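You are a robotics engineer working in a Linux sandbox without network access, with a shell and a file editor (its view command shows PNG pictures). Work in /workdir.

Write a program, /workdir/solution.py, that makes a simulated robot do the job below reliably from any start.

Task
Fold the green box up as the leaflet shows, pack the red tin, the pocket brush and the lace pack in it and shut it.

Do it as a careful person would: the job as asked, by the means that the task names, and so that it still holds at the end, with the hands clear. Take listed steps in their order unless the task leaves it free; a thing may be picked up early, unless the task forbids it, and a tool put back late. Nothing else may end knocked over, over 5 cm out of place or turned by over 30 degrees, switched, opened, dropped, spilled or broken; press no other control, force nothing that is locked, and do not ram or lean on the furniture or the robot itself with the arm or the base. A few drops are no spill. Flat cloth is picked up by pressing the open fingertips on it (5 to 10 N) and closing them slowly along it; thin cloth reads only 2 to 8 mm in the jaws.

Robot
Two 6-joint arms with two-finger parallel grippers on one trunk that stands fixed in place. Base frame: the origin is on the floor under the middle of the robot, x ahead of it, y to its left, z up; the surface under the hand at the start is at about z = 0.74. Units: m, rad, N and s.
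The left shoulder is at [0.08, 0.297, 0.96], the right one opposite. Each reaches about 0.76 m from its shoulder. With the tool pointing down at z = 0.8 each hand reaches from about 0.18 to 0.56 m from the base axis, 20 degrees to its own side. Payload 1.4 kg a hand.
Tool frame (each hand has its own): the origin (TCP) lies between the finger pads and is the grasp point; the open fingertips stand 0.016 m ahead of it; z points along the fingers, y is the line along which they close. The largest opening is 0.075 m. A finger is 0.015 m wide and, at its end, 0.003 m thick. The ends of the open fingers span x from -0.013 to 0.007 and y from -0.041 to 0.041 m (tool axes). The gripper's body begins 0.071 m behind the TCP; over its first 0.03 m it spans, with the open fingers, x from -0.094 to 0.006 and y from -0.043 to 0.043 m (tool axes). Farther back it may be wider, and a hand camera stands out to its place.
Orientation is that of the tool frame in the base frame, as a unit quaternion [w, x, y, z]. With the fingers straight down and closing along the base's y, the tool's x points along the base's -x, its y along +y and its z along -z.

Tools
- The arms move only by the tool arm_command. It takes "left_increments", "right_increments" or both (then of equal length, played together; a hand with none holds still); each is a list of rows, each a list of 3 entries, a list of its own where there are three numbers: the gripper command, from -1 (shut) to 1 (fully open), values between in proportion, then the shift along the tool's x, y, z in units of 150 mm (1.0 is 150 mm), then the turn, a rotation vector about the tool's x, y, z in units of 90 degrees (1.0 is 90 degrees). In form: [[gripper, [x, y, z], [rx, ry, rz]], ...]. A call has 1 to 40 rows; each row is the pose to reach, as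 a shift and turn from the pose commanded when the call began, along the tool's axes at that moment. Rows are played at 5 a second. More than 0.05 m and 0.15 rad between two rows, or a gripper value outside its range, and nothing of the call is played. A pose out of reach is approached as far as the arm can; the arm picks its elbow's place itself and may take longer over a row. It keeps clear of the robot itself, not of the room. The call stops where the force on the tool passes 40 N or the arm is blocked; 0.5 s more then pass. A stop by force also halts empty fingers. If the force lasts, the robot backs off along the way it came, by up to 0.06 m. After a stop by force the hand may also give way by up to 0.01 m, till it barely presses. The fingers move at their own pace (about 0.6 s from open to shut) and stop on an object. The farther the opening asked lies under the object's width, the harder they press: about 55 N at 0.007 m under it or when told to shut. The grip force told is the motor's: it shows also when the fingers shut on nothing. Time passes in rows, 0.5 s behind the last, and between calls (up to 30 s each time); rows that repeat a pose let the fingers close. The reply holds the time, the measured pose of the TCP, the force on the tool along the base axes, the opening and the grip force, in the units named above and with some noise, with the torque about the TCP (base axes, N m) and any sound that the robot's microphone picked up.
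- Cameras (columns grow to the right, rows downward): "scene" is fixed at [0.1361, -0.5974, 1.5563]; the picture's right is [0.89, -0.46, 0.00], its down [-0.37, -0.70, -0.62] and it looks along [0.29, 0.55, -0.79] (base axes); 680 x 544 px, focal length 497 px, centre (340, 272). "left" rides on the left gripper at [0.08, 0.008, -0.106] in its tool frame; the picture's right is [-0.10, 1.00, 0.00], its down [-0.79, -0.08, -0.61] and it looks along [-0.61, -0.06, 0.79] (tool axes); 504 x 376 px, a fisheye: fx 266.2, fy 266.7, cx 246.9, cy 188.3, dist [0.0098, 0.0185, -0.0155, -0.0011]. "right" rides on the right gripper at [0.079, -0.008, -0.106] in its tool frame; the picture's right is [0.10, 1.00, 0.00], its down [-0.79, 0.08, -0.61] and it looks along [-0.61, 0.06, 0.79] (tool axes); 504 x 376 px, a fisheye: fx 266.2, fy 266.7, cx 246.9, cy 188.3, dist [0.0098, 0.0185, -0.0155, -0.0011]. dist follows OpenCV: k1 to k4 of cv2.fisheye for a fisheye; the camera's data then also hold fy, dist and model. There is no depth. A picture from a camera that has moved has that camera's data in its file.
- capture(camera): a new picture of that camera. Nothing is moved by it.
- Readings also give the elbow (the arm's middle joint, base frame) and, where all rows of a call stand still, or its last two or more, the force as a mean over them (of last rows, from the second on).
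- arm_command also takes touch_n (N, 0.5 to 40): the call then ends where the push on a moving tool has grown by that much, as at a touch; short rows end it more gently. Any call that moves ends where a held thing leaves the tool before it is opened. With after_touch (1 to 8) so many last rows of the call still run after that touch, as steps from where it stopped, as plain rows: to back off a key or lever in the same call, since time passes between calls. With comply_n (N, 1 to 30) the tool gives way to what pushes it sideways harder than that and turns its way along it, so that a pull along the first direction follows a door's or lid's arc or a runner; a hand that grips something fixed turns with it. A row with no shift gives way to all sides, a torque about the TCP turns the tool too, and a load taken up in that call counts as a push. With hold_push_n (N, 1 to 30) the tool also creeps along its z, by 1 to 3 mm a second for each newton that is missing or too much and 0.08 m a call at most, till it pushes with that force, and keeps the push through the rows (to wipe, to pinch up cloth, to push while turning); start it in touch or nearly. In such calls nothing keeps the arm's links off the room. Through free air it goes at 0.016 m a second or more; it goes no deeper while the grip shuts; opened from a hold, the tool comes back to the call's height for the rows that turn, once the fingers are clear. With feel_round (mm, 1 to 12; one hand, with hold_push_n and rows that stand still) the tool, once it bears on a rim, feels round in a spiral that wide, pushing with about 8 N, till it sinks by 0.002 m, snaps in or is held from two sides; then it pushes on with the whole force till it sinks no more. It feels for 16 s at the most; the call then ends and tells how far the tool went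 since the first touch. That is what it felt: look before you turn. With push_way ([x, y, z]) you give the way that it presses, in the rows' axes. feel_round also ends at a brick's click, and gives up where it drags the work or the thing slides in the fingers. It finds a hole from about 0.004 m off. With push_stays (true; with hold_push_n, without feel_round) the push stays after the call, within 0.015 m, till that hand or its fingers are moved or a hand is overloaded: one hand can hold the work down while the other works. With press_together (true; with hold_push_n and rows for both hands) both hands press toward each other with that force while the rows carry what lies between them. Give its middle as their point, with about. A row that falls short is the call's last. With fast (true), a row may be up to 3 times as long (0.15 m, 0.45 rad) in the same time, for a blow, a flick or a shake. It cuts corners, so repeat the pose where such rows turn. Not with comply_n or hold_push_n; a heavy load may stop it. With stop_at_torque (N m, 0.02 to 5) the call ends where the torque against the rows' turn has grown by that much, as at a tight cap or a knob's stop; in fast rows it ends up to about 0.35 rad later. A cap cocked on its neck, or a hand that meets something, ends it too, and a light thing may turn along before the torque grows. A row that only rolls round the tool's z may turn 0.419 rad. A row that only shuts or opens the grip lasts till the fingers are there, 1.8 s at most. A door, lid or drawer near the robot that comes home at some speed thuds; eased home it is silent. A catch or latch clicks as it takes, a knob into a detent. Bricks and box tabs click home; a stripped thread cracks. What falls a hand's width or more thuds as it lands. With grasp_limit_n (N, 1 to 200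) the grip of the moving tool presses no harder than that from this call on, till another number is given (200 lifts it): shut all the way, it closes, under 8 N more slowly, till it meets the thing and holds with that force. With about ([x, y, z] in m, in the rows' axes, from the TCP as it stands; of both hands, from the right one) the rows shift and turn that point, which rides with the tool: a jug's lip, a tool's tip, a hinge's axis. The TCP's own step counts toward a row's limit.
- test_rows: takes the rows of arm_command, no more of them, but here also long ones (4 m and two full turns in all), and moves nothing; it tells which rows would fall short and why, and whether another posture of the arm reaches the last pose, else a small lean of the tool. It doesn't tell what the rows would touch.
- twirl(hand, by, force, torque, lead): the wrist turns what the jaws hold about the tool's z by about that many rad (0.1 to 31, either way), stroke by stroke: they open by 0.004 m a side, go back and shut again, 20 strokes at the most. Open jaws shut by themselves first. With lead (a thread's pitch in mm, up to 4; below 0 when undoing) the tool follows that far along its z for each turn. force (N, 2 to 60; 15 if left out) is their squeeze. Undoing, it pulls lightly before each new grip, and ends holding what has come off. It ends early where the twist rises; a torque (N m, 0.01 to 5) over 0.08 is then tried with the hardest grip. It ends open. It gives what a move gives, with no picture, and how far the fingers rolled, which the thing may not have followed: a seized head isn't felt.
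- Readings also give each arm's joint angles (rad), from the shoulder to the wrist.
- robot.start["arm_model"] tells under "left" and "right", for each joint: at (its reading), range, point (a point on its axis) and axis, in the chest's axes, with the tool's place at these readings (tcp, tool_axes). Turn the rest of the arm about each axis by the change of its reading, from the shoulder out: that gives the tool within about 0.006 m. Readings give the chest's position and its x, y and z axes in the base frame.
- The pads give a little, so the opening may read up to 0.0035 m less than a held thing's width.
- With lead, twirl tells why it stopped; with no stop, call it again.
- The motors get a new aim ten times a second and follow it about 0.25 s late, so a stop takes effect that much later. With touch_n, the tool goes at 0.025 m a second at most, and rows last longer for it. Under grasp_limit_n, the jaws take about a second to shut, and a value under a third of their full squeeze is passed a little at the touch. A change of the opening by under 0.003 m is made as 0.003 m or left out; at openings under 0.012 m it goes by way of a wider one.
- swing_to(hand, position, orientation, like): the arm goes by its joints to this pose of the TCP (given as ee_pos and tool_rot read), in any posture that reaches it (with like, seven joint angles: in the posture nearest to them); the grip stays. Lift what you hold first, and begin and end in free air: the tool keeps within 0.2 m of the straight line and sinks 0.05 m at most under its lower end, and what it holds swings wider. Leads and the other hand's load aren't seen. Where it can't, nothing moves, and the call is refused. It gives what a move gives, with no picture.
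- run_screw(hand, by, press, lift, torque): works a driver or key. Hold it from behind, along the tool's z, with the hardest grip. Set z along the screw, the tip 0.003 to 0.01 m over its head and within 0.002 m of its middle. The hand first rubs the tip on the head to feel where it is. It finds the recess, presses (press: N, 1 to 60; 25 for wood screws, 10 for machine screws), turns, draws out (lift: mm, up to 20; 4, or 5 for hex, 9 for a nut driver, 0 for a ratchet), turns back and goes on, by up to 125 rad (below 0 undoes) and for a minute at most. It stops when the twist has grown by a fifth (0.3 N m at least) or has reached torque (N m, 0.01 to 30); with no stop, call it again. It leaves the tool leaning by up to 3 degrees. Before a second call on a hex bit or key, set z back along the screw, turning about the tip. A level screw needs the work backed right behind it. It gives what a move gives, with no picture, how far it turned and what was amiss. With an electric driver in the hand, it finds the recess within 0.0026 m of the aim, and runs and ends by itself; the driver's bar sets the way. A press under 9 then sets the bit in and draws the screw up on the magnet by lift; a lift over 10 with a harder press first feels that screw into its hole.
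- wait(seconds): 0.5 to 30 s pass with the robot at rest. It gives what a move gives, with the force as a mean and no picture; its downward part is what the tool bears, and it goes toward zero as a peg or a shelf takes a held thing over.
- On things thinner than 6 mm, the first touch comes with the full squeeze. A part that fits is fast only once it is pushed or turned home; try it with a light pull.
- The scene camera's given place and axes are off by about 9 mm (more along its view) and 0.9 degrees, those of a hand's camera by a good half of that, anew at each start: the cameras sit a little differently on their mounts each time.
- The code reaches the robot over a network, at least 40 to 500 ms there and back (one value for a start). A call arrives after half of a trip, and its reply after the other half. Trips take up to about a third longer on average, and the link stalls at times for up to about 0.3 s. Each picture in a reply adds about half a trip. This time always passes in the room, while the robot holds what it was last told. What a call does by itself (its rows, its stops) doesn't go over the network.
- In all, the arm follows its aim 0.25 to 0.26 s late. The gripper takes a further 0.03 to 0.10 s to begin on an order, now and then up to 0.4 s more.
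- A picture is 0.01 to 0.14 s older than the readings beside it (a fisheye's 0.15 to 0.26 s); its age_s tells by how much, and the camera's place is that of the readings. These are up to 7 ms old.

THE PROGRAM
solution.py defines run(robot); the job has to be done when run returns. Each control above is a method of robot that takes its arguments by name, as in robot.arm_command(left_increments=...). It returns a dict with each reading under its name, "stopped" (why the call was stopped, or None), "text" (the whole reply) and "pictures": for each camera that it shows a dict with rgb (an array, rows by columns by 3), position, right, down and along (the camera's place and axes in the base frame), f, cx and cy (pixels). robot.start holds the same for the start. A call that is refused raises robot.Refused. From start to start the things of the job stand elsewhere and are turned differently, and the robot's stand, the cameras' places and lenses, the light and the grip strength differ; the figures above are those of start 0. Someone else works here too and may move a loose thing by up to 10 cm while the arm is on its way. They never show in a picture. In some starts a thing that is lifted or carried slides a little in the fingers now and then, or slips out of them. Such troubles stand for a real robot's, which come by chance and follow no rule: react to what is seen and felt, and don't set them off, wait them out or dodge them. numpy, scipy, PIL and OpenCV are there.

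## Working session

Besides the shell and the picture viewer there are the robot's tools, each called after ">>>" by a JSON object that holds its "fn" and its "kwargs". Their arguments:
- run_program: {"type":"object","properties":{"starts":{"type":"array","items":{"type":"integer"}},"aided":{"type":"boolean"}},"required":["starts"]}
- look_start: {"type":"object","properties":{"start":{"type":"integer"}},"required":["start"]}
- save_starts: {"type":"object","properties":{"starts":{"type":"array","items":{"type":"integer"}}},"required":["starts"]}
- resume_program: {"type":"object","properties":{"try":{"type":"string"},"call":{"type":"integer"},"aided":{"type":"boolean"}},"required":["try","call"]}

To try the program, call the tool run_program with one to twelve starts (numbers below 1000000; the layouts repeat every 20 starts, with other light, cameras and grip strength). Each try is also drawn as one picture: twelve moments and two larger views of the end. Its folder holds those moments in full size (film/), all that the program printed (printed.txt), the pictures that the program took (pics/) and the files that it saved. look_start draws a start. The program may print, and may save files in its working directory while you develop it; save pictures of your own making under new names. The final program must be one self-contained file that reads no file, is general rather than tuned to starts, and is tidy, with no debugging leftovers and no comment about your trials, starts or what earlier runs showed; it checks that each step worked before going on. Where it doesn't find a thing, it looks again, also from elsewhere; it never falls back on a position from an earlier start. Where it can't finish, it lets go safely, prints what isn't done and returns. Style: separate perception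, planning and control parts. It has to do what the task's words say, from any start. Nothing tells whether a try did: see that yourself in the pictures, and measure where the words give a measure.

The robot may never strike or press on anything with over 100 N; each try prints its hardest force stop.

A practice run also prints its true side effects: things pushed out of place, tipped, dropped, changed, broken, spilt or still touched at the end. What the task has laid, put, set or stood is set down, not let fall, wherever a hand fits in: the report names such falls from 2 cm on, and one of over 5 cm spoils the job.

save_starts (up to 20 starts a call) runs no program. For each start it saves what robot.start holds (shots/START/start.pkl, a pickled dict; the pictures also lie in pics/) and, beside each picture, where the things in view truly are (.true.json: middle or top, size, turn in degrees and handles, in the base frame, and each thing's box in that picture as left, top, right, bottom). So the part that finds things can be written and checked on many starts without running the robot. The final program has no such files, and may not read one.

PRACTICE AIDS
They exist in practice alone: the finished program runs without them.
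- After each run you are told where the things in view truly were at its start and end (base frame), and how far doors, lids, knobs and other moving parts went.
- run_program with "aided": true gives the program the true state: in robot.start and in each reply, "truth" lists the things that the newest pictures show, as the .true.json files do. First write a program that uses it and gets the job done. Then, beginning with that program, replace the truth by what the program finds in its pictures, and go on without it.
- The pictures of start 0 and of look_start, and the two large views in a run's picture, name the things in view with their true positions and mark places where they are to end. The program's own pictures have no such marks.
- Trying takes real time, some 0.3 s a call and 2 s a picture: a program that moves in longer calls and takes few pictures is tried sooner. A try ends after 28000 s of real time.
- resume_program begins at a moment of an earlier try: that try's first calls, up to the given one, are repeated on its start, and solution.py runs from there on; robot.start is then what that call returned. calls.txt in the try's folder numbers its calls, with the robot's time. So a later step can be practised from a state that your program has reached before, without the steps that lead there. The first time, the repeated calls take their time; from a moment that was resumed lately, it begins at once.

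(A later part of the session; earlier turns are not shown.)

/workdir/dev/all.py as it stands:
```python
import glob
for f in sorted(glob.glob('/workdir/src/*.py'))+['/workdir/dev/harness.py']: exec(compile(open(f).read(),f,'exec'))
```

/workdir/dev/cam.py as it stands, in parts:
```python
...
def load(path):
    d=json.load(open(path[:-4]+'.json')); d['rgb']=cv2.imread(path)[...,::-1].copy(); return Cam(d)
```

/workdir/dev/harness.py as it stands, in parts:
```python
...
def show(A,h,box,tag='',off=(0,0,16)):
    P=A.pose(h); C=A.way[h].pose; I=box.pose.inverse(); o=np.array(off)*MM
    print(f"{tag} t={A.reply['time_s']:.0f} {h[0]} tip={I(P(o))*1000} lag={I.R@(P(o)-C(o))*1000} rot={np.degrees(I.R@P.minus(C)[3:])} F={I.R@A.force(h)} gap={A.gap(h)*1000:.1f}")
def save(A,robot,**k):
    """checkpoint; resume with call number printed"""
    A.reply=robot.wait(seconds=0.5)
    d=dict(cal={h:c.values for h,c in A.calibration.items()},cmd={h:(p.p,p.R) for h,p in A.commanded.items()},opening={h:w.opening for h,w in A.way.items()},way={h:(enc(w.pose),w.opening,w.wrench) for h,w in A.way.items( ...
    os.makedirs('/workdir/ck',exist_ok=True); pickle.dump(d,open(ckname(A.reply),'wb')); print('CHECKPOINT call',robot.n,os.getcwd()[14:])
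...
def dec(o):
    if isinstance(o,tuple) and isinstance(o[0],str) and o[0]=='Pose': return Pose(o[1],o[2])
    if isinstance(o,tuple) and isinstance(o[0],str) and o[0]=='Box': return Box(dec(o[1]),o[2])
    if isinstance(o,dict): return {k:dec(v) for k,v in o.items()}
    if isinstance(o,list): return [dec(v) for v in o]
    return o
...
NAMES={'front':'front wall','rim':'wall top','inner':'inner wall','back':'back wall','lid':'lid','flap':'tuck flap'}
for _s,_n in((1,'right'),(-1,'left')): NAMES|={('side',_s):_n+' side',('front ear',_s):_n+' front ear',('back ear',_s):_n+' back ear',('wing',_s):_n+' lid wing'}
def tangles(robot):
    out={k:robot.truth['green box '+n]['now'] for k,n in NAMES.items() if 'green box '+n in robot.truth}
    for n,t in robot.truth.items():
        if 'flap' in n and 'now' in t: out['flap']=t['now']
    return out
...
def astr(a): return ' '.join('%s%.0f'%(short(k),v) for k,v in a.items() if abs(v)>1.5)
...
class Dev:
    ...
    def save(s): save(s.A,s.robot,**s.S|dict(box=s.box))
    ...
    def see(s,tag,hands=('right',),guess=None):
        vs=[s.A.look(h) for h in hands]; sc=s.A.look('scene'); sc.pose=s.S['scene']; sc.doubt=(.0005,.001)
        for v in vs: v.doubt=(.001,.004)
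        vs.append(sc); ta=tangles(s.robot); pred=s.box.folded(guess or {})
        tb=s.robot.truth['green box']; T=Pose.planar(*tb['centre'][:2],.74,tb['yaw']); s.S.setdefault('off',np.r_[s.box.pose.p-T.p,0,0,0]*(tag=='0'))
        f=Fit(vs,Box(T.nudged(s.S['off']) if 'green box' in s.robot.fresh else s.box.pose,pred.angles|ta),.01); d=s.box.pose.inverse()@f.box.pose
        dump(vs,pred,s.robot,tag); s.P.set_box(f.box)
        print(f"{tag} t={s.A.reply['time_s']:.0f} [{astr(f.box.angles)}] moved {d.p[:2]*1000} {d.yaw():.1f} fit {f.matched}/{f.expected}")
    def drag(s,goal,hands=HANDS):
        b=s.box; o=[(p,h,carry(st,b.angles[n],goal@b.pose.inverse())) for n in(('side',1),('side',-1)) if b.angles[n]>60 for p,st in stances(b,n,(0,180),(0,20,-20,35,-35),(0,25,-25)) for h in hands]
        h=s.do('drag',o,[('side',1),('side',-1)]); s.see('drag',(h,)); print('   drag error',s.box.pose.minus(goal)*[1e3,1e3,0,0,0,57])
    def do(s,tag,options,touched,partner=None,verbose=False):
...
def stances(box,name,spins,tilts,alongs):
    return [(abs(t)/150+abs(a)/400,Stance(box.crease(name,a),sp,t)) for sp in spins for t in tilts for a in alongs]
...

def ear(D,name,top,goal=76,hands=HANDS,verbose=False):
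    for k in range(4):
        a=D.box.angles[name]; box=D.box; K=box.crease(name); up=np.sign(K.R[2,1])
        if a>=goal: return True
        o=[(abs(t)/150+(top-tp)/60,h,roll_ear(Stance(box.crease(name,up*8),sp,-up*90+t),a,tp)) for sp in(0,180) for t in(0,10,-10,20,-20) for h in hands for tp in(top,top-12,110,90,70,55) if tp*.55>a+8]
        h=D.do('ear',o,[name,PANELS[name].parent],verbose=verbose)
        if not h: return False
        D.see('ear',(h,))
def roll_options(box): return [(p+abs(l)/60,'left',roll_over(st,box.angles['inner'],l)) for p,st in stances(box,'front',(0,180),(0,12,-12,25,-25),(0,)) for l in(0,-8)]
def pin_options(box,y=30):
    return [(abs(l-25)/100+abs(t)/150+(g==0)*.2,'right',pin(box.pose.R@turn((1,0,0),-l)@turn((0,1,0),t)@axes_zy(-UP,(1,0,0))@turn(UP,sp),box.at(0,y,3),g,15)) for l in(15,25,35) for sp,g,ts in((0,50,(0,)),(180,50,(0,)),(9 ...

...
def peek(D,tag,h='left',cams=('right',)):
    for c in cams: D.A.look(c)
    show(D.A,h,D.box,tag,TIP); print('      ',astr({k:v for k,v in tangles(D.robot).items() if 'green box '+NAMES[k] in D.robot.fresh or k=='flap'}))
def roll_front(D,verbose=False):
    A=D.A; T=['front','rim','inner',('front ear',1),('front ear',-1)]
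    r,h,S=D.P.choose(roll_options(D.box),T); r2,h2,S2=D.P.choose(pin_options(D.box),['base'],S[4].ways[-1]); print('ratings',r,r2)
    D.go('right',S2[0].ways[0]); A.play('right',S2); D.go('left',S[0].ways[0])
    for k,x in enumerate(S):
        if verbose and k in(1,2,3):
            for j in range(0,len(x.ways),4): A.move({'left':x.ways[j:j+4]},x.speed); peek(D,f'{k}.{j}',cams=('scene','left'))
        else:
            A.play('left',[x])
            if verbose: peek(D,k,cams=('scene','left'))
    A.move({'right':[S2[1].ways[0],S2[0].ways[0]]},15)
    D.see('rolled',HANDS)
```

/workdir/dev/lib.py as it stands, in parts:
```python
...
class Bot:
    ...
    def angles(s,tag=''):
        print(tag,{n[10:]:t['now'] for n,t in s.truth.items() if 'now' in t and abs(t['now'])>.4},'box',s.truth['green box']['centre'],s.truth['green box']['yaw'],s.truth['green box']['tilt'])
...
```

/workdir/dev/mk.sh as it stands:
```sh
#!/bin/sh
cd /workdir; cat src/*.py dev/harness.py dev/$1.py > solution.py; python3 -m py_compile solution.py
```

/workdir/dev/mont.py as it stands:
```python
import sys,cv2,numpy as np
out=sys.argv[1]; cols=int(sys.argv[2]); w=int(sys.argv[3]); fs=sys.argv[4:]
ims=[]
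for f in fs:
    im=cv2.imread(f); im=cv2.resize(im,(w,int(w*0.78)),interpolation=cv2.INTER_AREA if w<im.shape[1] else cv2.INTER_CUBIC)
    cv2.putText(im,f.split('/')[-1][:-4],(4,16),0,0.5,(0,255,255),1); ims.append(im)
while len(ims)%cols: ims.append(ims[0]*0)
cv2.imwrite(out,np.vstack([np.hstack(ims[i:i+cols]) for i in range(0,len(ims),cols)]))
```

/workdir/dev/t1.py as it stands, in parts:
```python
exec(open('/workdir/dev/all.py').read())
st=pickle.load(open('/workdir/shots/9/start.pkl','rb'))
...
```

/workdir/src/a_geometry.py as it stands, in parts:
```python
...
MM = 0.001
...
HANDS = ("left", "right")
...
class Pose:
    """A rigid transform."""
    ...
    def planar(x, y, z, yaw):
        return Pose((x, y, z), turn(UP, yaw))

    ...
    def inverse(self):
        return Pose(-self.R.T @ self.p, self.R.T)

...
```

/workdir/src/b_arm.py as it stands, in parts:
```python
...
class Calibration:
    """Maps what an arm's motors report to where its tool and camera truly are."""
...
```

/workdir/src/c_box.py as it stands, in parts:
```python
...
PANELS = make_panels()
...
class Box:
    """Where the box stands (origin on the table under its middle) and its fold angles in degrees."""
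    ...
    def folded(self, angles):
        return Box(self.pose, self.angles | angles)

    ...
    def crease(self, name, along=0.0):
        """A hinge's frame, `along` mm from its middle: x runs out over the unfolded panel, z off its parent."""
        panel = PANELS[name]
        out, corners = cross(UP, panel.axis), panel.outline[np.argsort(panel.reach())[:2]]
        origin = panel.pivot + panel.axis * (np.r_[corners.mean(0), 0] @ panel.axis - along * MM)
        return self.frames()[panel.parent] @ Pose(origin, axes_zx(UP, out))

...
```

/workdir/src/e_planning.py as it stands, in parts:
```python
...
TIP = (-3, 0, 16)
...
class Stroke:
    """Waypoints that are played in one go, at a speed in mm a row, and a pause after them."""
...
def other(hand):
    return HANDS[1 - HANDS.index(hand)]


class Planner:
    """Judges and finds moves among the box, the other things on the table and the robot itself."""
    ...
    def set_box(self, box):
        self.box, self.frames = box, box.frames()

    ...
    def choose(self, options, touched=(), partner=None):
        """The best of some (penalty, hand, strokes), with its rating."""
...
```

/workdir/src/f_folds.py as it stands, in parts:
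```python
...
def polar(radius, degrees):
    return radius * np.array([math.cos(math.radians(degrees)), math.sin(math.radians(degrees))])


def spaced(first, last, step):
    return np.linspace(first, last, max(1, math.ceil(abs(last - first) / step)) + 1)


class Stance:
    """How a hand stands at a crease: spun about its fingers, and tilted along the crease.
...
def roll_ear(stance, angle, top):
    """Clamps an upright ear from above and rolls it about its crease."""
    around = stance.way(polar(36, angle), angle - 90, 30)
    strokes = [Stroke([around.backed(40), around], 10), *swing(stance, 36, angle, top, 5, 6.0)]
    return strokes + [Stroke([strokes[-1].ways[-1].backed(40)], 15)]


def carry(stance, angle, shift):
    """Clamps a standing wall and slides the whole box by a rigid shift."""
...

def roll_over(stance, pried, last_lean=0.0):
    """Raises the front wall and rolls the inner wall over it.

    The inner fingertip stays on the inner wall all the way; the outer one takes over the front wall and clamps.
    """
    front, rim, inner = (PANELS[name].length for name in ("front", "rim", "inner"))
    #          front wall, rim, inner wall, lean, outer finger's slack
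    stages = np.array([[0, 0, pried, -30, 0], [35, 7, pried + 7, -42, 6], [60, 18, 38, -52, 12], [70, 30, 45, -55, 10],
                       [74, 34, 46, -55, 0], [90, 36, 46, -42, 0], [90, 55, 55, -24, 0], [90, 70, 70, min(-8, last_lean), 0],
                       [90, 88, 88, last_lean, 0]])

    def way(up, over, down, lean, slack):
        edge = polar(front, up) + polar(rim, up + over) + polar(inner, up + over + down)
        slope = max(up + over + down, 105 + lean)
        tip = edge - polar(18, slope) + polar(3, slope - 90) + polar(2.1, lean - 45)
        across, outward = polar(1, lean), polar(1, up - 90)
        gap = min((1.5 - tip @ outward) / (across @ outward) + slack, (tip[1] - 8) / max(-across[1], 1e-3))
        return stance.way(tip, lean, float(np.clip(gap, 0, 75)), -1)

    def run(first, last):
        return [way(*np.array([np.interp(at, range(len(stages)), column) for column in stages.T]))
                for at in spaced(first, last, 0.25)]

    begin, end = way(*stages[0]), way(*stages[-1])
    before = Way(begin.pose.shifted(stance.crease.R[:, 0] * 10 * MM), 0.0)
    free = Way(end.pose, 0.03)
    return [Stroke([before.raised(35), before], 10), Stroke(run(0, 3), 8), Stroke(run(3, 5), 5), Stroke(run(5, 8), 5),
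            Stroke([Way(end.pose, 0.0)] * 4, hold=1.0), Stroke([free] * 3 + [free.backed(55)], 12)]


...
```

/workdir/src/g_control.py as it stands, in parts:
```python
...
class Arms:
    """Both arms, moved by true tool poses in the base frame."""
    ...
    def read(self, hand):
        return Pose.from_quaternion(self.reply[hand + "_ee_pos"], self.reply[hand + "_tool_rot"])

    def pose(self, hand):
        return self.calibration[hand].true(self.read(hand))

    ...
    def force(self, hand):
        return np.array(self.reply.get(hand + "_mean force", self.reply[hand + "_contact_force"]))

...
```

```bash
cd /workdir; cat >> dev/all.py <<'E'
def offline(ck=None):
    f=max(glob.glob('/workdir/ck/*'),key=os.path.getmtime) if ck is None else glob.glob('/workdir/ck/%s*'%ck)[0]
    class R: start=pickle.load(open('/workdir/shots/9/start.pkl','rb'))
    A=Arms(R()); d=pickle.load(open(f,'rb')); A.calibration={h:Calibration(h,v) for h,v in d['cal'].items()}; P=Planner(A); P.set_box(dec(d['extra'])['box']); return A,P
E
python3 - <<'E'
s=open('/workdir/dev/harness.py').read()
i=s.index('def ear('); j=s.index('def roll_options')
s=s[:i]+'''def ear_options(box,name,top=145,hands=HANDS):
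    a=box.angles[name]; up=np.sign(box.crease(name).R[2,1])
    return [(abs(t)/150+(top-tp)/60,h,roll_ear(Stance(box.crease(name,up*8),sp,-up*90+t),a,tp)) for sp in(0,180) for t in(0,10,-10,20,-20) for h in hands for tp in(top,top-12,110,90,70,55) if tp*.55>a+8]
def ear(D,name,top,goal=76,hands=HANDS,verbose=False):
    for k in range(4):
        if D.box.angles[name]>=goal: return True
        h=D.do('ear',ear_options(D.box,name,top,hands),[name,PANELS[name].parent],verbose=verbose)
        if not h: return False
        D.see('ear',(h,))
'''+s[j:]
open('/workdir/dev/harness.py','w').write(s)
E
cat > dev/t2.py <<'E'
exec(open('/workdir/dev/all.py').read())
A,P=offline(); b0=P.box
def stages(b,n):
    out=''; a=-1
    while a<76:
        P.set_box(b.folded({n:a})); o=ear_options(P.box,n); r,h,S=P.choose(o,[n,PANELS[n].parent])
        if not h: return out+'x'
        k=[x[2] is S for x in o].index(True); top=[tp for tp in(145,133,110,90,70,55) if tp*.55>a+8]; a=top[k%len(top)]*.575; out+=h[0]+'%d'%min(9,r*10)
    return out
for yaw in(160,175,190,205):
  for x,y in((.36,-.15),(.40,-.15),(.36,-.2),(.40,-.2)):
    b=Box(Pose.planar(x,y,.74,yaw),{('side',1):82,('side',-1):82})
    print(yaw,x,y,*['%-7s'%stages(b,(e,s)) for e in('front ear','back ear') for s in(1,-1)])
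E
time python3 dev/t2.py
```

```text
160 0.36 -0.15 r9      r8r7    x       r9     
160 0.4 -0.15 r8      x       r4      r9     
160 0.36 -0.2 r9      r8r9    x       r9     
160 0.4 -0.2 r9      r1r0    r8      r9     
175 0.36 -0.15 r9      r3r5    r9      r9     
175 0.4 -0.15 r9      x       r9      r9     
175 0.36 -0.2 r9      r0      r9      r9     
175 0.4 -0.2 r9      r0r9    r9      r8     
190 0.36 -0.15 r9      r3      r9      r9     
190 0.4 -0.15 r9      l0r9    r9      r3     
190 0.36 -0.2 r9      r7      r9      r9     
190 0.4 -0.2 r9      r1      r9      r4     
205 0.36 -0.15 x       r7      r9      r7     
205 0.4 -0.15 r9      l8r9    r9      x      
205 0.36 -0.2 x       r9      r9      r7     
205 0.4 -0.2 r9      r5      r9      r1     
real	0m11.817s
user	0m11.194s
sys	0m0.197s
```

```bash
cd /workdir; cat > dev/x1.py <<'E'
def run(robot):
    D=Dev(robot); A=D.A
    D.drag(Pose.planar(.36,-.195,.74,190),('right',))
    ear(D,('front ear',-1),145); D.save()
    if D.box.angles['front ear',-1]>70: roll_front(D,True); D.save()
E
sh dev/mk.sh x1; cat > dev/t2.py <<'E'
exec(open('/workdir/dev/all.py').read())
A,P=offline(); b=P.box; goal=Pose.planar(.36,-.195,.74,190)
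o=[(p,h,carry(st,b.angles[n],goal@b.pose.inverse())) for n in(('side',1),('side',-1)) for p,st in stances(b,n,(0,180),(0,20,-20,35,-35),(0,25,-25)) for h in ['right']]
print(P.choose(o,[('side',1),('side',-1)])[:2])
b=Box(goal,b.angles|{('front ear',-1):84}); P.set_box(b)
r,h,S=P.choose(roll_options(b),['front','rim','inner',('front ear',1),('front ear',-1)]); print(r, P.choose(pin_options(b),['base'],S[4].ways[-1])[:2])
I=b.crease('front').inverse()
for s in S[1:4]:
  for w in s.ways[::2]:
    a,c=(I(w.pose([-.003,k*w.opening/2,.016]))*1000 for k in(1,-1)); print(a,c,'%.1f'%(w.opening*1000))
E
python3 dev/t2.py
```

```text
(1.0, 'right')
1.0 (1.0, 'right')
[115.6   0.    0.8] [115.6   0.    0.8] 0.0
[110.5   0.   30.8] [97.   0.  40.6] 16.8
[88.  -0.  52.7] [67.9  0.  70.8] 27.1
[67.7  0.  58.4] [43.2  0.  84.8] 36.0
[45.2  0.  53.1] [16.2  0.  90.4] 47.3
[33.5 -0.  45.4] [ 1.9  0.  88.2] 53.2
[22.9 -0.  34.7] [-11.2   0.   83.4] 59.5
[22.9 -0.  34.7] [-11.2   0.   83.4] 59.5
[17.2  0.  35.1] [-15.4   0.   81.6] 56.8
[11.7  0.  35.2] [-19.4   0.   79.6] 54.2
[ 6.2  0.  33.6] [-30.7   0.   75.4] 55.8
[ 1.5  0.  31.2] [-41.2   0.   69.7] 57.5
[ 1.5  0.  31.2] [-41.2   0.   69.7] 57.5
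[ 1.5  0.  31.1] [-42.6  -0.   59.7] 52.6
[ 1.5  0.  30.5] [-41.6  -0.   49.7] 47.2
[ 1.5  0.  28.6] [-37.9   0.   39.9] 41.0
[ 1.5  0.  26.7] [-31.9  -0.   31.4] 33.7
[ 1.5 -0.  20.1] [-22.5   0.   23.4] 24.2
[ 1.5  0.  17. ] [-11.2  -0.   18.8] 12.8
```

>>> {"fn": "resume_program", "kwargs": {"try": "022_start14", "call": 121, "aided": true}}

```text
start 14: the program ran to its end; ended at 374 s after 68 calls; force stops 0; side effects: wj box inner is still touched; picture: runs/024_start14/film.png
truly, at the start (base frame, m): green box middle [0.362, -0.159, 0.741], turned 175.0 degrees; red tin middle [0.261, 0.217, 0.757], turned -117.0 degrees; green box inside top [0.362, -0.161, 0.743], turned 175.0 degrees; pocket brush middle [0.337, 0.178, 0.758], turned -117.0 degrees; lace pack middle [0.408, 0.142, 0.756], turned -117.0 degrees; goods board middle [0.328, 0.183, 0.744], turned -117.0 degrees; green box right side middle [0.242, -0.148, 0.741], turned to -0.0 degrees (shut 90.0, open 0.0); green box right front ear middle [0.252, -0.041, 0.741], turned to -0.0 degrees (shut 90.0, open 0.0); green box front wall middle [0.373, -0.049, 0.741], turned to -0.0 degrees (shut 90.0, open 0.0); green box right back ear middle [0.232, -0.255, 0.741], turned to 0.0 degrees (shut 90.0, open 0.0); green box back wall middle [0.352, -0.269, 0.741], turned to -0.0 degrees (shut 90.0, open 0.0); green box wall top middle [0.376, -0.017, 0.741], turned to -0.0 degrees (shut 90.0, open 0.0); green box inner wall middle [0.379, 0.015, 0.741], turned to -0.0 degrees (shut 90.0, open 0.0); green box left side middle [0.482, -0.171, 0.741], turned to 0.0 degrees (shut 90.0, open 0.0); green box left front ear middle [0.492, -0.063, 0.741], turned to -0.0 degrees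 (shut 90.0, open 0.0); green box left back ear middle [0.472, -0.278, 0.741], turned to 0.0 degrees (shut 90.0, open 0.0)
truly, at the end (base frame, m): green box middle [0.368, -0.205, 0.741], turned -168.0 degrees; red tin middle [0.261, 0.217, 0.757], turned -117.0 degrees; green box inside top [0.368, -0.207, 0.743], turned -168.0 degrees; pocket brush middle [0.337, 0.178, 0.758], turned -117.0 degrees; lace pack middle [0.408, 0.142, 0.756], turned -117.0 degrees; green box wall top middle [0.35, -0.124, 0.803], turned to 4.8 degrees (shut 90.0, open 0.0); green box inner wall middle [0.356, -0.149, 0.818], turned to 63.1 degrees (shut 90.0, open 0.0); green box front wall middle [0.351, -0.124, 0.771], turned to 88.1 degrees (shut 90.0, open 0.0); green box right back ear middle [0.318, -0.299, 0.775], turned to 83.2 degrees (shut 90.0, open 0.0); green box right front ear middle [0.285, -0.142, 0.775], turned to 89.2 degrees (shut 90.0, open 0.0); green box left front ear middle [0.418, -0.114, 0.775], turned to 89.2 degrees (shut 90.0, open 0.0); green box right side middle [0.273, -0.225, 0.77], turned to 79.9 degrees (shut 90.0, open 0.0); green box back wall middle [0.39, -0.314, 0.742], turned to 0.0 degrees (shut 90.0, open 0.0); green box left back ear middle [0.451, -0.271, 0.775], turned to 83.0 degrees (shut 90.0, open 0.0); green box left side middle [0.462, -0.185, 0.77], turned to 79.6 degrees (shut 90.0, open 0.0); green box lid middle [0.412, -0.417, 0.742], turned to -0.0 degrees (shut 90.0, open 0.0)
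truly, parts that move: green box right side turns from 90 (shut) to 0 (open) degrees: -0 at the start, -0 to 81.5 on the way, 79.9 at the end; green box right front ear turns from 90 (shut) to 0 (open) degrees: -0 at the start, -0 to 109.9 on the way, 89.2 at the end; green box front wall turns from 90 (shut) to 0 (open) degrees: -0 at the start, -0 to 93.4 on the way, 88.1 at the end; green box right back ear turns from 90 (shut) to 0 (open) degrees: 0 at the start, 0 to 83.5 on the way, 83.2 at the end; green box back wall turns from 90 (shut) to 0 (open) degrees: -0 at the start, -0 to -0 on the way, 0 at the end; green box wall top turns from 90 (shut) to 0 (open) degrees: -0 at the start, -0.2 to 14.6 on the way, 4.8 at the end; green box inner wall turns from 90 (shut) to 0 (open) degrees: -0 at the start, -0 to 87.2 on the way, 63.1 at the end; green box left side turns from 90 (shut) to 0 (open) degrees: 0 at the start, 0 to 82.6 on the way, 79.6 at the end
[in22 s+81 fe+84 be+83 s-82 fe-82 be-83] moved [-1.3  5.3] 4.4 fit 289/358
CHECKPOINT call 137 024_start14
ratings 1.0 1.0
0 t=333 l tip=[   0.6 -202.9    2.3] lag=[0.6 4.2 0.1] rot=[0.2 0.4 0.2] F=[ 0.9 -0.9  0.8] gap=0.0
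       in22 s+81 fe+84 be+83 s-82 fe-82 be-83
1.0 t=336 l tip=[   1.1 -180.1   40.6] lag=[  1.1  -7.2 -11.2] rot=[-2.2 -0.1  0.7] F=[-0.8 -4.7 -0.7] gap=22.9
       fr12 ri8 in36 s+81 fe+84 be+83 s-82 fe-82 be-83
1.4 t=340 l tip=[   2.8 -127.9   71. ] lag=[ 2.8 -3.3 -3.5] rot=[-1.3 -0.3  0.3] F=[-0.4 -2.8  0.8] gap=40.9
       fr53 ri9 in39 s+81 fe+84 be+83 s-82 fe-82 be-83
1.8 t=342 l tip=[  2.6 -90.7  70.4] lag=[2.6 2.4 5.6] rot=[ 0.8  0.1 -0.2] F=[ 1.2 -3.8  3.1] gap=56.5
       fr78 ri8 in38 s+81 fe+87 be+83 s-80 fe-87 be-83
1.12 t=344 l tip=[  2.2 -83.1  68.8] lag=[2.2 4.3 8.2] rot=[ 1.4  0.4 -0.5] F=[-0.1 -2.8  2. ] gap=59.7
       fr83 ri8 in36 s+80 fe+88 be+83 s-80 fe-88 be-83
2.0 t=346 l tip=[  1.8 -75.2  67.9] lag=[1.8 4.8 8.5] rot=[ 1.8  0.3 -0.7] F=[ 2.6 -4.2  3.6] gap=55.2
       fr88 ri7 in35 s+80 fe+89 be+83 s-80 fe-89 be-83
2.4 t=349 l tip=[  2.3 -64.3  61.3] lag=[2.3 1.1 7.1] rot=[ 1.  -0.8 -0.5] F=[ 1.4 -5.6  3.2] gap=55.2
       fr93 ri14 in46 s+80 fe+107 be+83 s-80 fe-106 be-83
2.8 t=350 l tip=[  2.  -60.4  59.9] lag=[2.  1.3 8. ] rot=[ 1.  -0.6 -0.4] F=[ 0.  -4.   2.7] gap=58.0
       fr93 ri14 in51 s+80 fe+109 be+83 s-80 fe-108 be-83
3.0 t=354 l tip=[  2.  -58.3  55.8] lag=[ 2.   2.7 11.6] rot=[ 1.3 -0.8 -0.3] F=[-0.1 -4.5  3. ] gap=49.2
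       fr93 ri14 in69 s+80 fe+110 be+83 s-79 fe-106 be-83
3.4 t=357 l tip=[  1.8 -60.8  57.6] lag=[ 1.8  3.8 24.6] rot=[ 1.8 -0.9 -0.3] F=[  3.1 -12.1   7. ] gap=38.2
       fr93 ri8 in83 s+80 fe+108 be+83 s-79 fe-104 be-83
3.8 t=359 l tip=[  1.5 -67.4  61. ] lag=[ 1.5  6.4 40.1] rot=[ 2.4 -0.7 -0.4] F=[-4.4  2.4 12.2] gap=22.1
       fr93 ri6 in87 s+80 fe+108 be+83 s-80 fe-105 be-83
3.12 t=361 l tip=[  1.3 -70.7  62.3] lag=[ 1.3  6.  42.9] rot=[ 2.3 -0.7 -0.3] F=[-0.7 -2.5 12.2] gap=12.7
       fr93 ri9 in84 s+80 fe+108 be+83 s-80 fe-107 be-83
4 t=366 l tip=[  0.9 -71.4  65.4] lag=[ 0.9  5.3 46. ] rot=[ 2.1 -0.9 -0.2] F=[-0.1 -4.1 12.9] gap=0.0
       fr93 ri7 in69 s+80 fe+110 be+83 s-80 fe-108 be-83
5 t=369 l tip=[  0.2 -79.7  74.2] lag=[0.2 4.6 0.4] rot=[ 0.8 -0.4 -0. ] F=[-1.2  0.7  1.3] gap=30.0
       fr88 ri5 in63 s+80 fe+89 be+83 s-80 fe-89 be-83
rolled t=372 [fr88 ri5 in63 s+80 fe+89 be+83 s-80 fe-89 be-83] moved [-0.8  2.3] -0.2 fit 485/643
CHECKPOINT call 189 024_start14
```

```bash
cd /workdir; ls runs/024_start14/pics/*.png | tail -32 | tr '\n' ' '; python3 dev/mont.py v/m.png 3 600 $(ls runs/024_start14/pics/*left.png | sed -n '4p;6p;8p;9p;10p;11p')
```

```text
runs/024_start14/pics/174_scene.png runs/024_start14/pics/181_scene.png runs/024_start14/pics/182_left.png runs/024_start14/pics/184_scene.png runs/024_start14/pics/185_left.png runs/024_start14/pics/187_scene.png runs/024_start14/pics/188_left.png runs/024_start14/pics/190_scene.png runs/024_start14/pics/191_left.png runs/024_start14/pics/193_scene.png runs/024_start14/pics/194_left.png runs/024_start14/pics/196_scene.png runs/024_start14/pics/197_left.png runs/024_start14/pics/199_scene.png runs/024_start14/pics/200_left.png runs/024_start14/pics/202_scene.png runs/024_start14/pics/203_left.png runs/024_start14/pics/205_scene.png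 runs/024_start14/pics/206_left.png runs/024_start14/pics/208_scene.png runs/024_start14/pics/209_left.png runs/024_start14/pics/211_scene.png runs/024_start14/pics/212_left.png runs/024_start14/pics/214_scene.png runs/024_start14/pics/215_left.png runs/024_start14/pics/218_scene.png runs/024_start14/pics/219_left.png runs/024_start14/pics/221_scene.png runs/024_start14/pics/222_left.png runs/024_start14/pics/224_left.png runs/024_start14/pics/225_right.png runs/024_start14/pics/226_scene.png 
```

View /workdir/v/m.png

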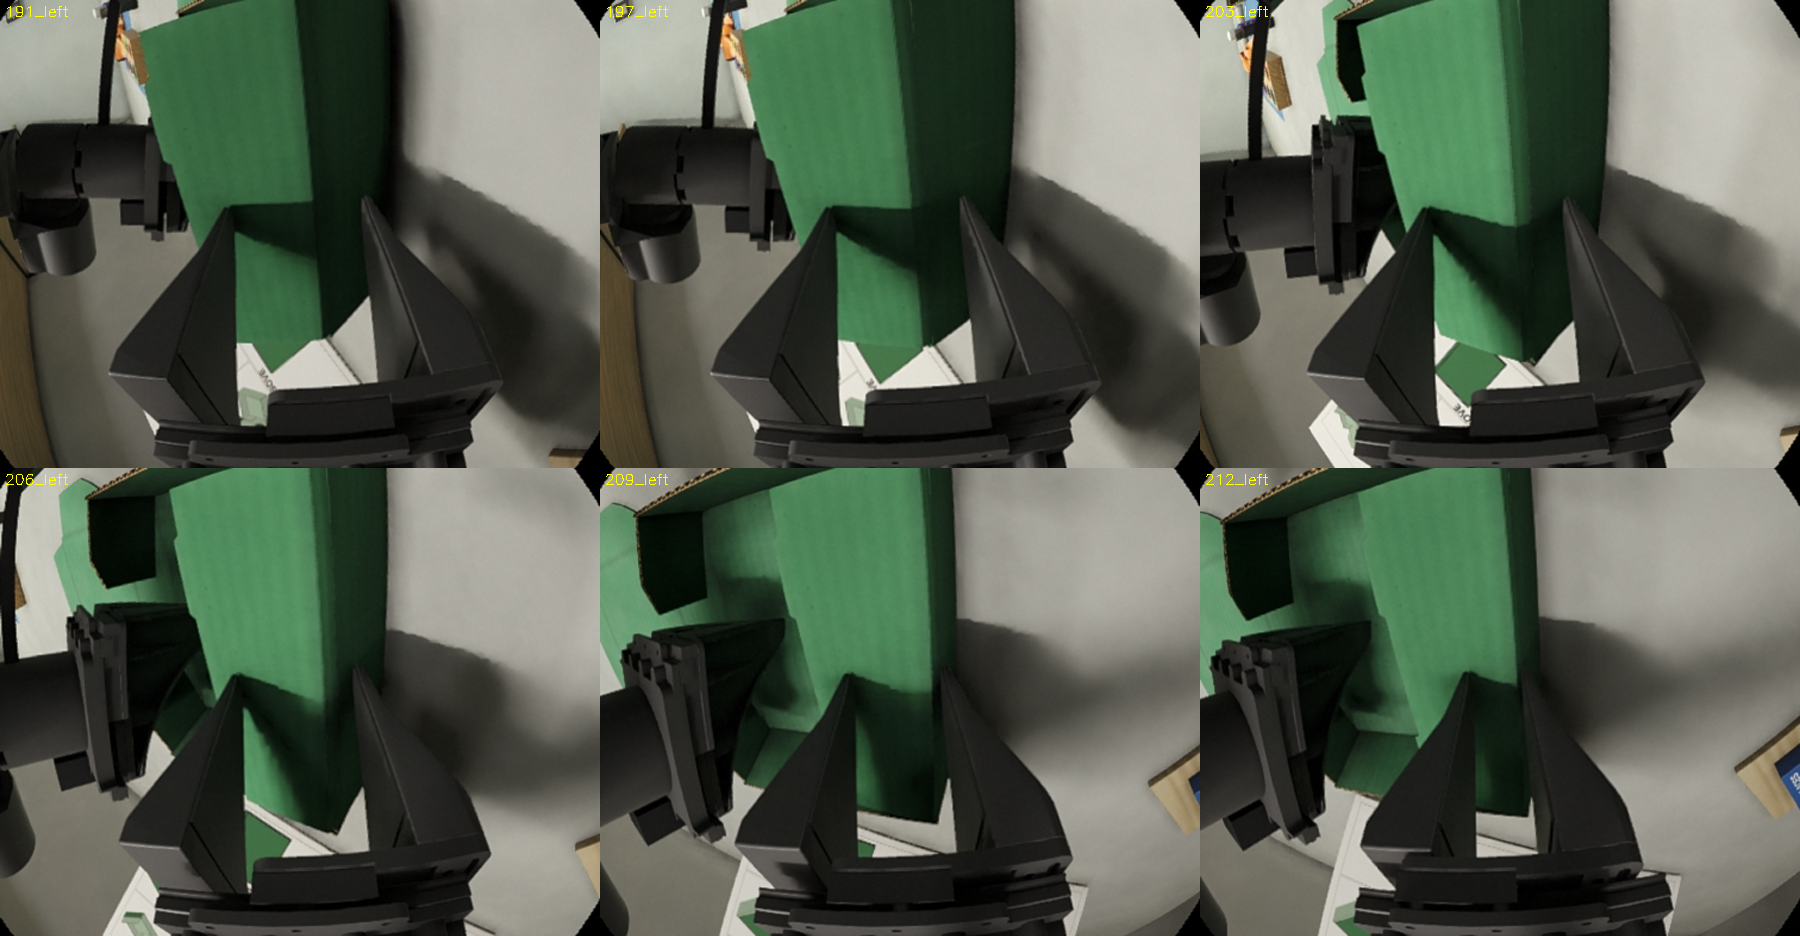

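```bash
cd /workdir
python3 - <<'E'
s=open('src/f_folds.py').read()
i=s.index("    #          front wall, rim"); j=s.index("    begin, end = way(*stages[0])")
s=s[:i]+'''    #          front wall, rim, inner wall, outer finger's slack
    stages = np.array([[0, 0, pried, 0], [35, 6, pried + 12, 6], [62, 9, 40, 12], [76, 12, 46, 8], [84, 16, 58, 0],
                       [85, 34, 76, 0], [85, 48, 96, 0], [86, 58, 110, 0], [88, 64, 115, 0]])

    def way(up, over, down, slack):
        edge = polar(front, up) + polar(rim, up + over) + polar(inner, up + over + down)
        outward, steepest = polar(1, up - 90), max(-30 - 0.4 * up, -55)
        slope = max(up + over + down, 105 + steepest)
        centre = edge - polar(18, slope) + polar(3, slope - 90)
        to_wall = polar(44, up) + 1.5 * outward - centre
        lean = np.clip(math.degrees(math.atan2(to_wall[1], abs(to_wall[0]))), steepest, last_lean) if up > 70 else steepest
        tip, across = centre + polar(2.1, lean - 45), polar(1, lean)
        gap = (1.5 - tip @ outward) / (across @ outward)
        if lean > up - 90:
            gap = (polar(front, up) + 1.5 * outward - tip) @ across
        gap = min(gap + slack, (tip[1] - 8) / max(-across[1], 1e-3))
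        return stance.way(tip, lean, float(np.clip(gap, 0, 75)), -1)

    def run(first, last):
        return [way(*np.array([np.interp(at, range(len(stages)), column) for column in stages.T]))
                for at in spaced(first, last, 0.25)]

'''+s[j:]
open('src/f_folds.py','w').write(s)
s=open('dev/harness.py').read()
s=s.replace("peek(D,f'{k}.{j}',cams=('scene','left'))","peek(D,f'{k}.{j}',cams=('left',))").replace("if verbose and k in(1,2,3):","if verbose and k in(2,3):").replace("peek(D,k,cams=('scene','left'))","peek(D,k,cams=('left',))")
s=s.replace("""    show(D.A,h,D.box,tag,TIP); print('      ',astr({k:v for k,v in tangles(D.robot).items() if 'green box '+NAMES[k] in D.robot.fresh or k=='flap'}))""","""    A=D.A; I=D.box.pose.inverse(); o=np.array(TIP)*MM; P=A.pose(h)(o)
    print(f"{tag} tip={I(P)*1000} lag={I.R@(P-A.way[h].pose(o))*1000} F={I.R@A.force(h)} gap={A.gap(h)*1000:.1f}",astr({k:v for k,v in tangles(D.robot).items() if 'green box '+NAMES[k] in D.robot.fresh or k=='flap'}))""")
open('dev/harness.py','w').write(s)
E
python3 dev/t2.py; cat > dev/x1.py <<'E'
def run(robot):
    D=Dev(robot); A=D.A
    roll_front(D,True); D.save()
E
sh dev/mk.sh x1
```

```text
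(1.0, 'right')
1.0 (1.0, 'right')
[89.   0.  29.8] [89.   0.  29.8] 0.0
[80.7  0.  44.2] [65.2 -0.  55.8] 19.4
[67.5  0.  43.2] [38.6  0.  71.2] 40.2
[58.1 -0.  49.9] [29.6 -0.  83.1] 43.7
[43.7  0.  56.1] [18.2  0.  92.2] 44.1
[31.   0.  53.5] [ 3.7  0.  92.5] 47.6
[19.6  0.  47.6] [-10.4   0.   90.5] 52.4
[19.6  0.  47.6] [-10.4   0.   90.5] 52.4
[11.4  0.  39.8] [-20.7   0.   85.6] 55.9
[ 5.9  0.  41.6] [-29.4  -0.   79.3] 51.6
[ 5.6 -0.  42. ] [-34.1   0.   67.4] 47.1
[ 5.2  0.  42.2] [-34.9   0.   54.9] 42.0
[ 5.2  0.  42.2] [-34.9   0.   54.9] 42.0
[ 4.9 -0.  38.8] [-31.6   0.   44. ] 36.8
[ 4.1  0.  30.1] [-25.6   0.   34.3] 30.0
[ 3.5  0.  25.3] [-20.1   0.   28.6] 23.8
[ 3.  0. 22.] [-13.6   0.   24.4] 16.8
[ 2.6  0.  20.9] [-10.7   0.   22.8] 13.4
[ 2.2  0.  20.2] [-7.7  0.  21.6] 10.0
```

>>> {"fn": "resume_program", "kwargs": {"try": "024_start14", "call": 137, "aided": true}}

```text
start 14: the program ran to its end; ended at 368 s after 32 calls; force stops 1, the hardest at 40 N; side effects: wj box inner is still touched; picture: runs/025_start14/film.png
truly, at the start (base frame, m): green box middle [0.362, -0.159, 0.741], turned 175.0 degrees; red tin middle [0.261, 0.217, 0.757], turned -117.0 degrees; green box inside top [0.362, -0.161, 0.743], turned 175.0 degrees; pocket brush middle [0.337, 0.178, 0.758], turned -117.0 degrees; lace pack middle [0.408, 0.142, 0.756], turned -117.0 degrees; goods board middle [0.328, 0.183, 0.744], turned -117.0 degrees; green box right side middle [0.242, -0.148, 0.741], turned to -0.0 degrees (shut 90.0, open 0.0); green box right front ear middle [0.252, -0.041, 0.741], turned to -0.0 degrees (shut 90.0, open 0.0); green box front wall middle [0.373, -0.049, 0.741], turned to -0.0 degrees (shut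 90.0, open 0.0); green box right back ear middle [0.232, -0.255, 0.741], turned to 0.0 degrees (shut 90.0, open 0.0); green box back wall middle [0.352, -0.269, 0.741], turned to -0.0 degrees (shut 90.0, open 0.0); green box wall top middle [0.376, -0.017, 0.741], turned to -0.0 degrees (shut 90.0, open 0.0); green box inner wall middle [0.379, 0.015, 0.741], turned to -0.0 degrees (shut 90.0, open 0.0); green box left side middle [0.482, -0.171, 0.741], turned to 0.0 degrees (shut 90.0, open 0.0); green box left front ear middle [0.492, -0.063, 0.741], turned to -0.0 degrees (shut 90.0, open 0.0); green box left back ear middle [0.472, -0.278, 0.741], turned to 0.0 degrees (shut 90.0, open 0.0)
truly, at the end (base frame, m): green box middle [0.378, -0.246, 0.742], turned -168.0 degrees; red tin middle [0.261, 0.217, 0.757], turned -117.0 degrees; green box inside top [0.378, -0.248, 0.743], turned -168.0 degrees; pocket brush middle [0.337, 0.178, 0.758], turned -117.0 degrees; lace pack middle [0.408, 0.142, 0.756], turned -117.0 degrees; green box inner wall middle [0.356, -0.144, 0.825], turned to 45.8 degrees (shut 90.0, open 0.0); green box wall top middle [0.354, -0.137, 0.795], turned to 1.8 degrees (shut 90.0, open 0.0); green box front wall middle [0.358, -0.152, 0.767], turned to 60.4 degrees (shut 90.0, open 0.0); green box right front ear middle [0.294, -0.181, 0.775], turned to 83.7 degrees (shut 90.0, open 0.0); green box left front ear middle [0.427, -0.151, 0.775], turned to 82.4 degrees (shut 90.0, open 0.0); green box right side middle [0.283, -0.267, 0.77], turned to 79.5 degrees (shut 90.0, open 0.0); green box right back ear middle [0.328, -0.34, 0.775], turned to 82.9 degrees (shut 90.0, open 0.0); green box left side middle [0.473, -0.226, 0.77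], turned to 79.3 degrees (shut 90.0, open 0.0); green box left back ear middle [0.462, -0.312, 0.775], turned to 82.7 degrees (shut 90.0, open 0.0); green box back wall middle [0.401, -0.354, 0.741], turned to -0.0 degrees (shut 90.0, open 0.0); green box lid middle [0.423, -0.458, 0.741], turned to 0.0 degrees (shut 90.0, open 0.0)
truly, parts that move: green box right side turns from 90 (shut) to 0 (open) degrees: -0 at the start, -0 to 81.5 on the way, 79.5 at the end; green box right front ear turns from 90 (shut) to 0 (open) degrees: -0 at the start, -0 to 117.5 on the way, 83.7 at the end; green box front wall turns from 90 (shut) to 0 (open) degrees: -0 at the start, -0 to 94.1 on the way, 60.4 at the end; green box right back ear turns from 90 (shut) to 0 (open) degrees: 0 at the start, 0 to 83.5 on the way, 82.9 at the end; green box back wall turns from 90 (shut) to 0 (open) degrees: -0 at the start, -0 to 0.1 on the way, -0 at the end; green box wall top turns from 90 (shut) to 0 (open) degrees: -0 at the start, -0.2 to 14.8 on the way, 1.8 at the end; green box inner wall turns from 90 (shut) to 0 (open) degrees: -0 at the start, -0 to 85.4 on the way, 45.8 at the end; green box left side turns from 90 (shut) to 0 (open) degrees: 0 at the start, 0 to 82.6 on the way, 79.3 at the end
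ratings 0.9717765295286341 1.0
0 tip=[   0.7 -202.6    3. ] lag=[0.7 4.5 0.8] F=[-0.1 -0.3  1.3] gap=0.0 in22 s+81 fe+84 be+83 s-82 fe-82 be-83
1 tip=[  1.2 -84.3  74. ] lag=[1.2 1.9 3.4] F=[ 0.7 -3.5  1.8] gap=52.4 fr81 ri8 in36 s+80 fe+88 be+83 s-80 fe-88 be-83
2.0 tip=[  1.4 -69.4  70.8] lag=[1.4 3.8 8.1] F=[ 0.9 -2.9  2.2] gap=55.5 fr91 ri8 in36 s+80 fe+91 be+83 s-80 fe-91 be-83
2.4 tip=[  1.5 -62.6  65.8] lag=[ 1.5  4.1 12.7] F=[ 3.3 -7.7  3.1] gap=46.4 fr93 ri15 in56 s+80 fe+106 be+83 s-80 fe-106 be-83
2.8 tip=[  1.2 -61.7  64.8] lag=[ 1.2  4.9 14.7] F=[ 1.9 -5.2  3.9] gap=43.3 fr93 ri14 in63 s+80 fe+106 be+83 s-80 fe-105 be-83
3.0 tip=[  1.3 -62.2  61.5] lag=[ 1.3  7.1 23.4] F=[-1.1 -0.4  6.2] gap=34.3 fr93 ri13 in77 s+80 fe+107 be+83 s-80 fe-106 be-83
3.4 tip=[  1.8 -66.6  60.2] lag=[ 1.8  8.  33.8] F=[ 0.9 -8.4  9.7] gap=23.8 fr93 ri8 in85 s+80 fe+109 be+83 s-80 fe-107 be-83
  ! 156 arm_command stopped in row 2 (right hand): the force on the tool passed its limit at 40 N (the readings are from after the stop); the commanded pose is now the measured one
3.8 tip=[  2.  -72.9  70.4] lag=[0. 0. 0.] F=[ 0.4 -1.5  2.1] gap=13.7 fr91 ri6 in67 s+80 fe+95 be+83 s-80 fe-95 be-83
3.12 tip=[  0.9 -67.7  62.2] lag=[ 0.9 11.  39.8] F=[-1.6 -0.4 14. ] gap=11.8 fr94 ri10 in80 s+80 fe+118 be+83 s-79 fe-115 be-83
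4 tip=[ -1.8 -59.1  65.4] lag=[-1.8 19.6 43. ] F=[ 0.5 -2.5 12.2] gap=0.0 fr92 ri5 in62 s+80 fe+98 be+83 s-79 fe-98 be-83
5 tip=[  0.7 -85.3  66.8] lag=[  0.7   1.1 -10.1] F=[ 2.6 -3.4 -0.8] gap=30.0 fr61 ri2 in46 s+80 fe+84 be+83 s-79 fe-82 be-83
rolled t=365 [fr60 ri2 in46 s+80 fe+84 be+83 s-79 fe-82 be-83] moved [-2.7 44.4] 0.3 fit 330/476
CHECKPOINT call 169 025_start14
```

```bash
cd /workdir
python3 - <<'E'
s=open('src/f_folds.py').read()
i=s.index("    #          front wall, rim"); j=s.index("    def run(first, last)")
s=s[:i]+'''    #          front wall, rim, inner wall, lean, outer finger's slack
    stages = np.array([[0, 0, pried, -30, 0], [35, 6, pried + 12, -30, 10], [62, 9, 40, -25, 20], [78, 12, 48, -18, 20],
                       [82, 18, 66, -14, 16], [82, 36, 80, -10, 12], [83, 42, 88, -8, 0], [84, 52, 102, -6, 0],
                       [85, 60, 112, -5, 0], [88, 64, 115, -2, 0]])

    def way(up, over, down, lean, slack):
        edge = polar(front, up) + polar(rim, up + over) + polar(inner, up + over + down)
        slope, across = max(up + over + down, 105 + lean), polar(1, lean)
        tip = edge - polar(18, slope) + polar(3, slope - 90) + polar(2.1, lean - 45)
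        gap = (polar(front, up) + polar(1.5, up - 90) - tip) @ across + slack
        return stance.way(tip, lean, float(np.clip(min(gap, (tip[1] - 8) / -across[1]), 0, 75)), -1)

'''+s[j:]
s=s.replace("Stroke(run(3, 5), 5), Stroke(run(5, 8), 5)","Stroke(run(3, 6), 5), Stroke(run(6, 9), 5)").replace(", last_lean=0.0","")
open('src/f_folds.py','w').write(s)
s=open('dev/harness.py').read()
s=s.replace("[(p+abs(l)/60,'left',roll_over(st,box.angles['inner'],l)) for p,st in stances(box,'front',(0,180),(0,12,-12,25,-25),(0,)) for l in(0,-8)]","[(p,'left',roll_over(st,box.angles['inner'])) for p,st in stances(box,'front',(0,180),(0,12,-12,25,-25,35,-35),(0,))]").replace("box.at(0,y,3),g,15)","box.at(0,y,3),g,11)")
s=s.replace("gap={A.gap(h)*1000:.1f}\",astr","gap={A.gap(h)*1000:.1f} Fo={I.R@A.force(other(h))}\",astr")
open('dev/harness.py','w').write(s)
E
python3 dev/t2.py | head -2; sh dev/mk.sh x1
```

```text
(1.0, 'right')
0.06886238030733219 (1.0, 'right')
```

>>> {"fn": "resume_program", "kwargs": {"try": "024_start14", "call": 137, "aided": true}}

```text
start 14: the program ran to its end; ended at 366 s after 34 calls; force stops 0; side effects: wj box inner is still touched; picture: runs/026_start14/film.png
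truly, at the start (base frame, m): green box middle [0.362, -0.159, 0.741], turned 175.0 degrees; red tin middle [0.261, 0.217, 0.757], turned -117.0 degrees; green box inside top [0.362, -0.161, 0.743], turned 175.0 degrees; pocket brush middle [0.337, 0.178, 0.758], turned -117.0 degrees; lace pack middle [0.408, 0.142, 0.756], turned -117.0 degrees; goods board middle [0.328, 0.183, 0.744], turned -117.0 degrees; green box right side middle [0.242, -0.148, 0.741], turned to -0.0 degrees (shut 90.0, open 0.0); green box right front ear middle [0.252, -0.041, 0.741], turned to -0.0 degrees (shut 90.0, open 0.0); green box front wall middle [0.373, -0.049, 0.741], turned to -0.0 degrees (shut 90.0, open 0.0); green box right back ear middle [0.232, -0.255, 0.741], turned to 0.0 degrees (shut 90.0, open 0.0); green box back wall middle [0.352, -0.269, 0.741], turned to -0.0 degrees (shut 90.0, open 0.0); green box wall top middle [0.376, -0.017, 0.741], turned to -0.0 degrees (shut 90.0, open 0.0); green box inner wall middle [0.379, 0.015, 0.741], turned to -0.0 degrees (shut 90.0, open 0.0); green box left side middle [0.482, -0.171, 0.741], turned to 0.0 degrees (shut 90.0, open 0.0); green box left front ear middle [0.492, -0.063, 0.741], turned to -0.0 degrees (shut 90.0, open 0.0); green box left back ear middle [0.472, -0.278, 0.741], turned to 0.0 degrees (shut 90.0, open 0.0)
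truly, at the end (base frame, m): green box middle [0.367, -0.204, 0.741], turned -168.0 degrees; red tin middle [0.261, 0.217, 0.757], turned -117.0 degrees; green box inside top [0.368, -0.206, 0.743], turned -168.0 degrees; pocket brush middle [0.337, 0.178, 0.758], turned -117.0 degrees; lace pack middle [0.408, 0.142, 0.756], turned -117.0 degrees; green box inner wall middle [0.355, -0.147, 0.815], turned to 71.3 degrees (shut 90.0, open 0.0); green box wall top middle [0.35, -0.12, 0.803], turned to 4.8 degrees (shut 90.0, open 0.0); green box front wall middle [0.35, -0.122, 0.771], turned to 85.9 degrees (shut 90.0, open 0.0); green box right front ear middle [0.286, -0.141, 0.775], turned to 88.7 degrees (shut 90.0, open 0.0); green box right back ear middle [0.318, -0.298, 0.775], turned to 83.3 degrees (shut 90.0, open 0.0); green box left back ear middle [0.45, -0.271, 0.775], turned to 83.1 degrees (shut 90.0, open 0.0); green box left front ear middle [0.417, -0.113, 0.775], turned to 88.7 degrees (shut 90.0, open 0.0); green box back wall middle [0.39, -0.313, 0.741], turned to -0.0 degrees (shut 90.0, open 0.0); green box right side middle [0.273, -0.224, 0.77], turned to 81.0 degrees (shut 90.0, open 0.0); green box left side middle [0.461, -0.185, 0.77], turned to 81.0 degrees (shut 90.0, open 0.0); green box lid middle [0.412, -0.416, 0.741], turned to 0.0 degrees (shut 90.0, open 0.0)
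truly, parts that move: green box right side turns from 90 (shut) to 0 (open) degrees: -0 at the start, -0 to 81.4 on the way, 81 at the end; green box right front ear turns from 90 (shut) to 0 (open) degrees: -0 at the start, -0 to 104.3 on the way, 88.7 at the end; green box front wall turns from 90 (shut) to 0 (open) degrees: -0 at the start, -0 to 92.5 on the way, 85.9 at the end; green box right back ear turns from 90 (shut) to 0 (open) degrees: 0 at the start, 0 to 83.3 on the way, 83.3 at the end; green box back wall turns from 90 (shut) to 0 (open) degrees: -0 at the start, -0 to -0 on the way, -0 at the end; green box wall top turns from 90 (shut) to 0 (open) degrees: -0 at the start, -0.2 to 14.1 on the way, 4.8 at the end; green box inner wall turns from 90 (shut) to 0 (open) degrees: -0 at the start, -0 to 96.8 on the way, 71.3 at the end; green box left side turns from 90 (shut) to 0 (open) degrees: 0 at the start, 0 to 81.5 on the way, 81 at the end
ratings 0.9153584807235722 0.6055073790015381
0 tip=[  -8.4 -204.5    8.3] lag=[0.6 4.8 2.4] F=[-0.2 -0.9  2.1] gap=0.0 Fo=[0.9 0.2 9.3] in22 s+81 fe+84 be+83 s-82 fe-82 be-83
1 tip=[ -8.4 -93.7  91.9] lag=[0.7 2.3 5.6] F=[ 1.4 -4.3  1.4] gap=55.6 Fo=[ 1.4 -0.   9.6] fr82 ri10 in41 s+80 fe+88 be+83 s-80 fe-88 be-83
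2.0 tip=[ -8.4 -79.   88. ] lag=[ 0.7  5.9 11.2] F=[ 1.4 -4.4  3.3] gap=55.6 Fo=[0.6 0.8 9.8] fr91 ri10 in41 s+80 fe+91 be+83 s-80 fe-91 be-83
2.4 tip=[ -8.6 -68.6  73.7] lag=[ 0.5  8.5 14.9] F=[ 0.6 -3.   2.5] gap=52.5 Fo=[0.8 0.4 9.1] fr91 ri14 in62 s+80 fe+96 be+83 s-80 fe-95 be-83
2.8 tip=[ -8.9 -63.5  67.5] lag=[ 0.2  8.3 19.2] F=[ 1.8 -5.5  3. ] gap=39.9 Fo=[1.2 0.1 9.2] fr91 ri13 in76 s+80 fe+94 be+83 s-80 fe-94 be-83
2.12 tip=[ -9.  -64.2  66.7] lag=[ 0.1  6.2 20.2] F=[ 0.5 -3.4  4.7] gap=36.2 Fo=[ 0.8 -0.8  9.5] fr92 ri12 in78 s+80 fe+98 be+83 s-80 fe-98 be-83
3.0 tip=[ -8.8 -66.5  65.1] lag=[ 0.2  6.4 28.1] F=[ 1.2 -4.4  8.6] gap=29.0 Fo=[0.5 0.4 9.2] fr92 ri11 in84 s+80 fe+104 be+83 s-80 fe-104 be-83
3.4 tip=[ -9.5 -68.6  64.5] lag=[-0.5  8.5 34.6] F=[ 1.6 -5.9 12.1] gap=24.9 Fo=[0.9 0.3 9.5] fr92 ri5 in92 s+80 fe+103 be+83 s-80 fe-102 be-83
3.8 tip=[ -8.5 -69.4  63.5] lag=[ 0.5  9.4 35.9] F=[  4.  -11.7  15. ] gap=22.9 Fo=[0.6 1.3 9.9] fr92 ri3 in97 s+81 fe+102 be+83 s-81 fe-101 be-83
3.12 tip=[ -9.8 -74.   67.3] lag=[-0.8  5.  40.1] F=[ 3.4 -7.7 12.5] gap=11.7 Fo=[ 0.6 -0.2  9. ] fr92 ri7 in92 s+81 fe+103 be+83 s-81 fe-102 be-83
4 tip=[-11.3 -70.4  69.8] lag=[-2.3  8.6 42.5] F=[ 2.1 -4.3 11.4] gap=0.0 Fo=[0.8 0.4 8.2] fr92 ri10 in82 s+81 fe+103 be+83 s-81 fe-103 be-83
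5 tip=[  2.6 -78.7  80.2] lag=[-11.6   2.1   3.1] F=[-1.7 -0.7  1.1] gap=30.0 Fo=[0.7 0.1 9.9] fr86 ri5 in71 s+81 fe+89 be+83 s-81 fe-89 be-83
rolled t=364 [fr86 ri5 in71 s+81 fe+89 be+83 s-81 fe-89 be-83] moved [0.2 1.1] -0.2 fit 468/557
CHECKPOINT call 171 026_start14
```

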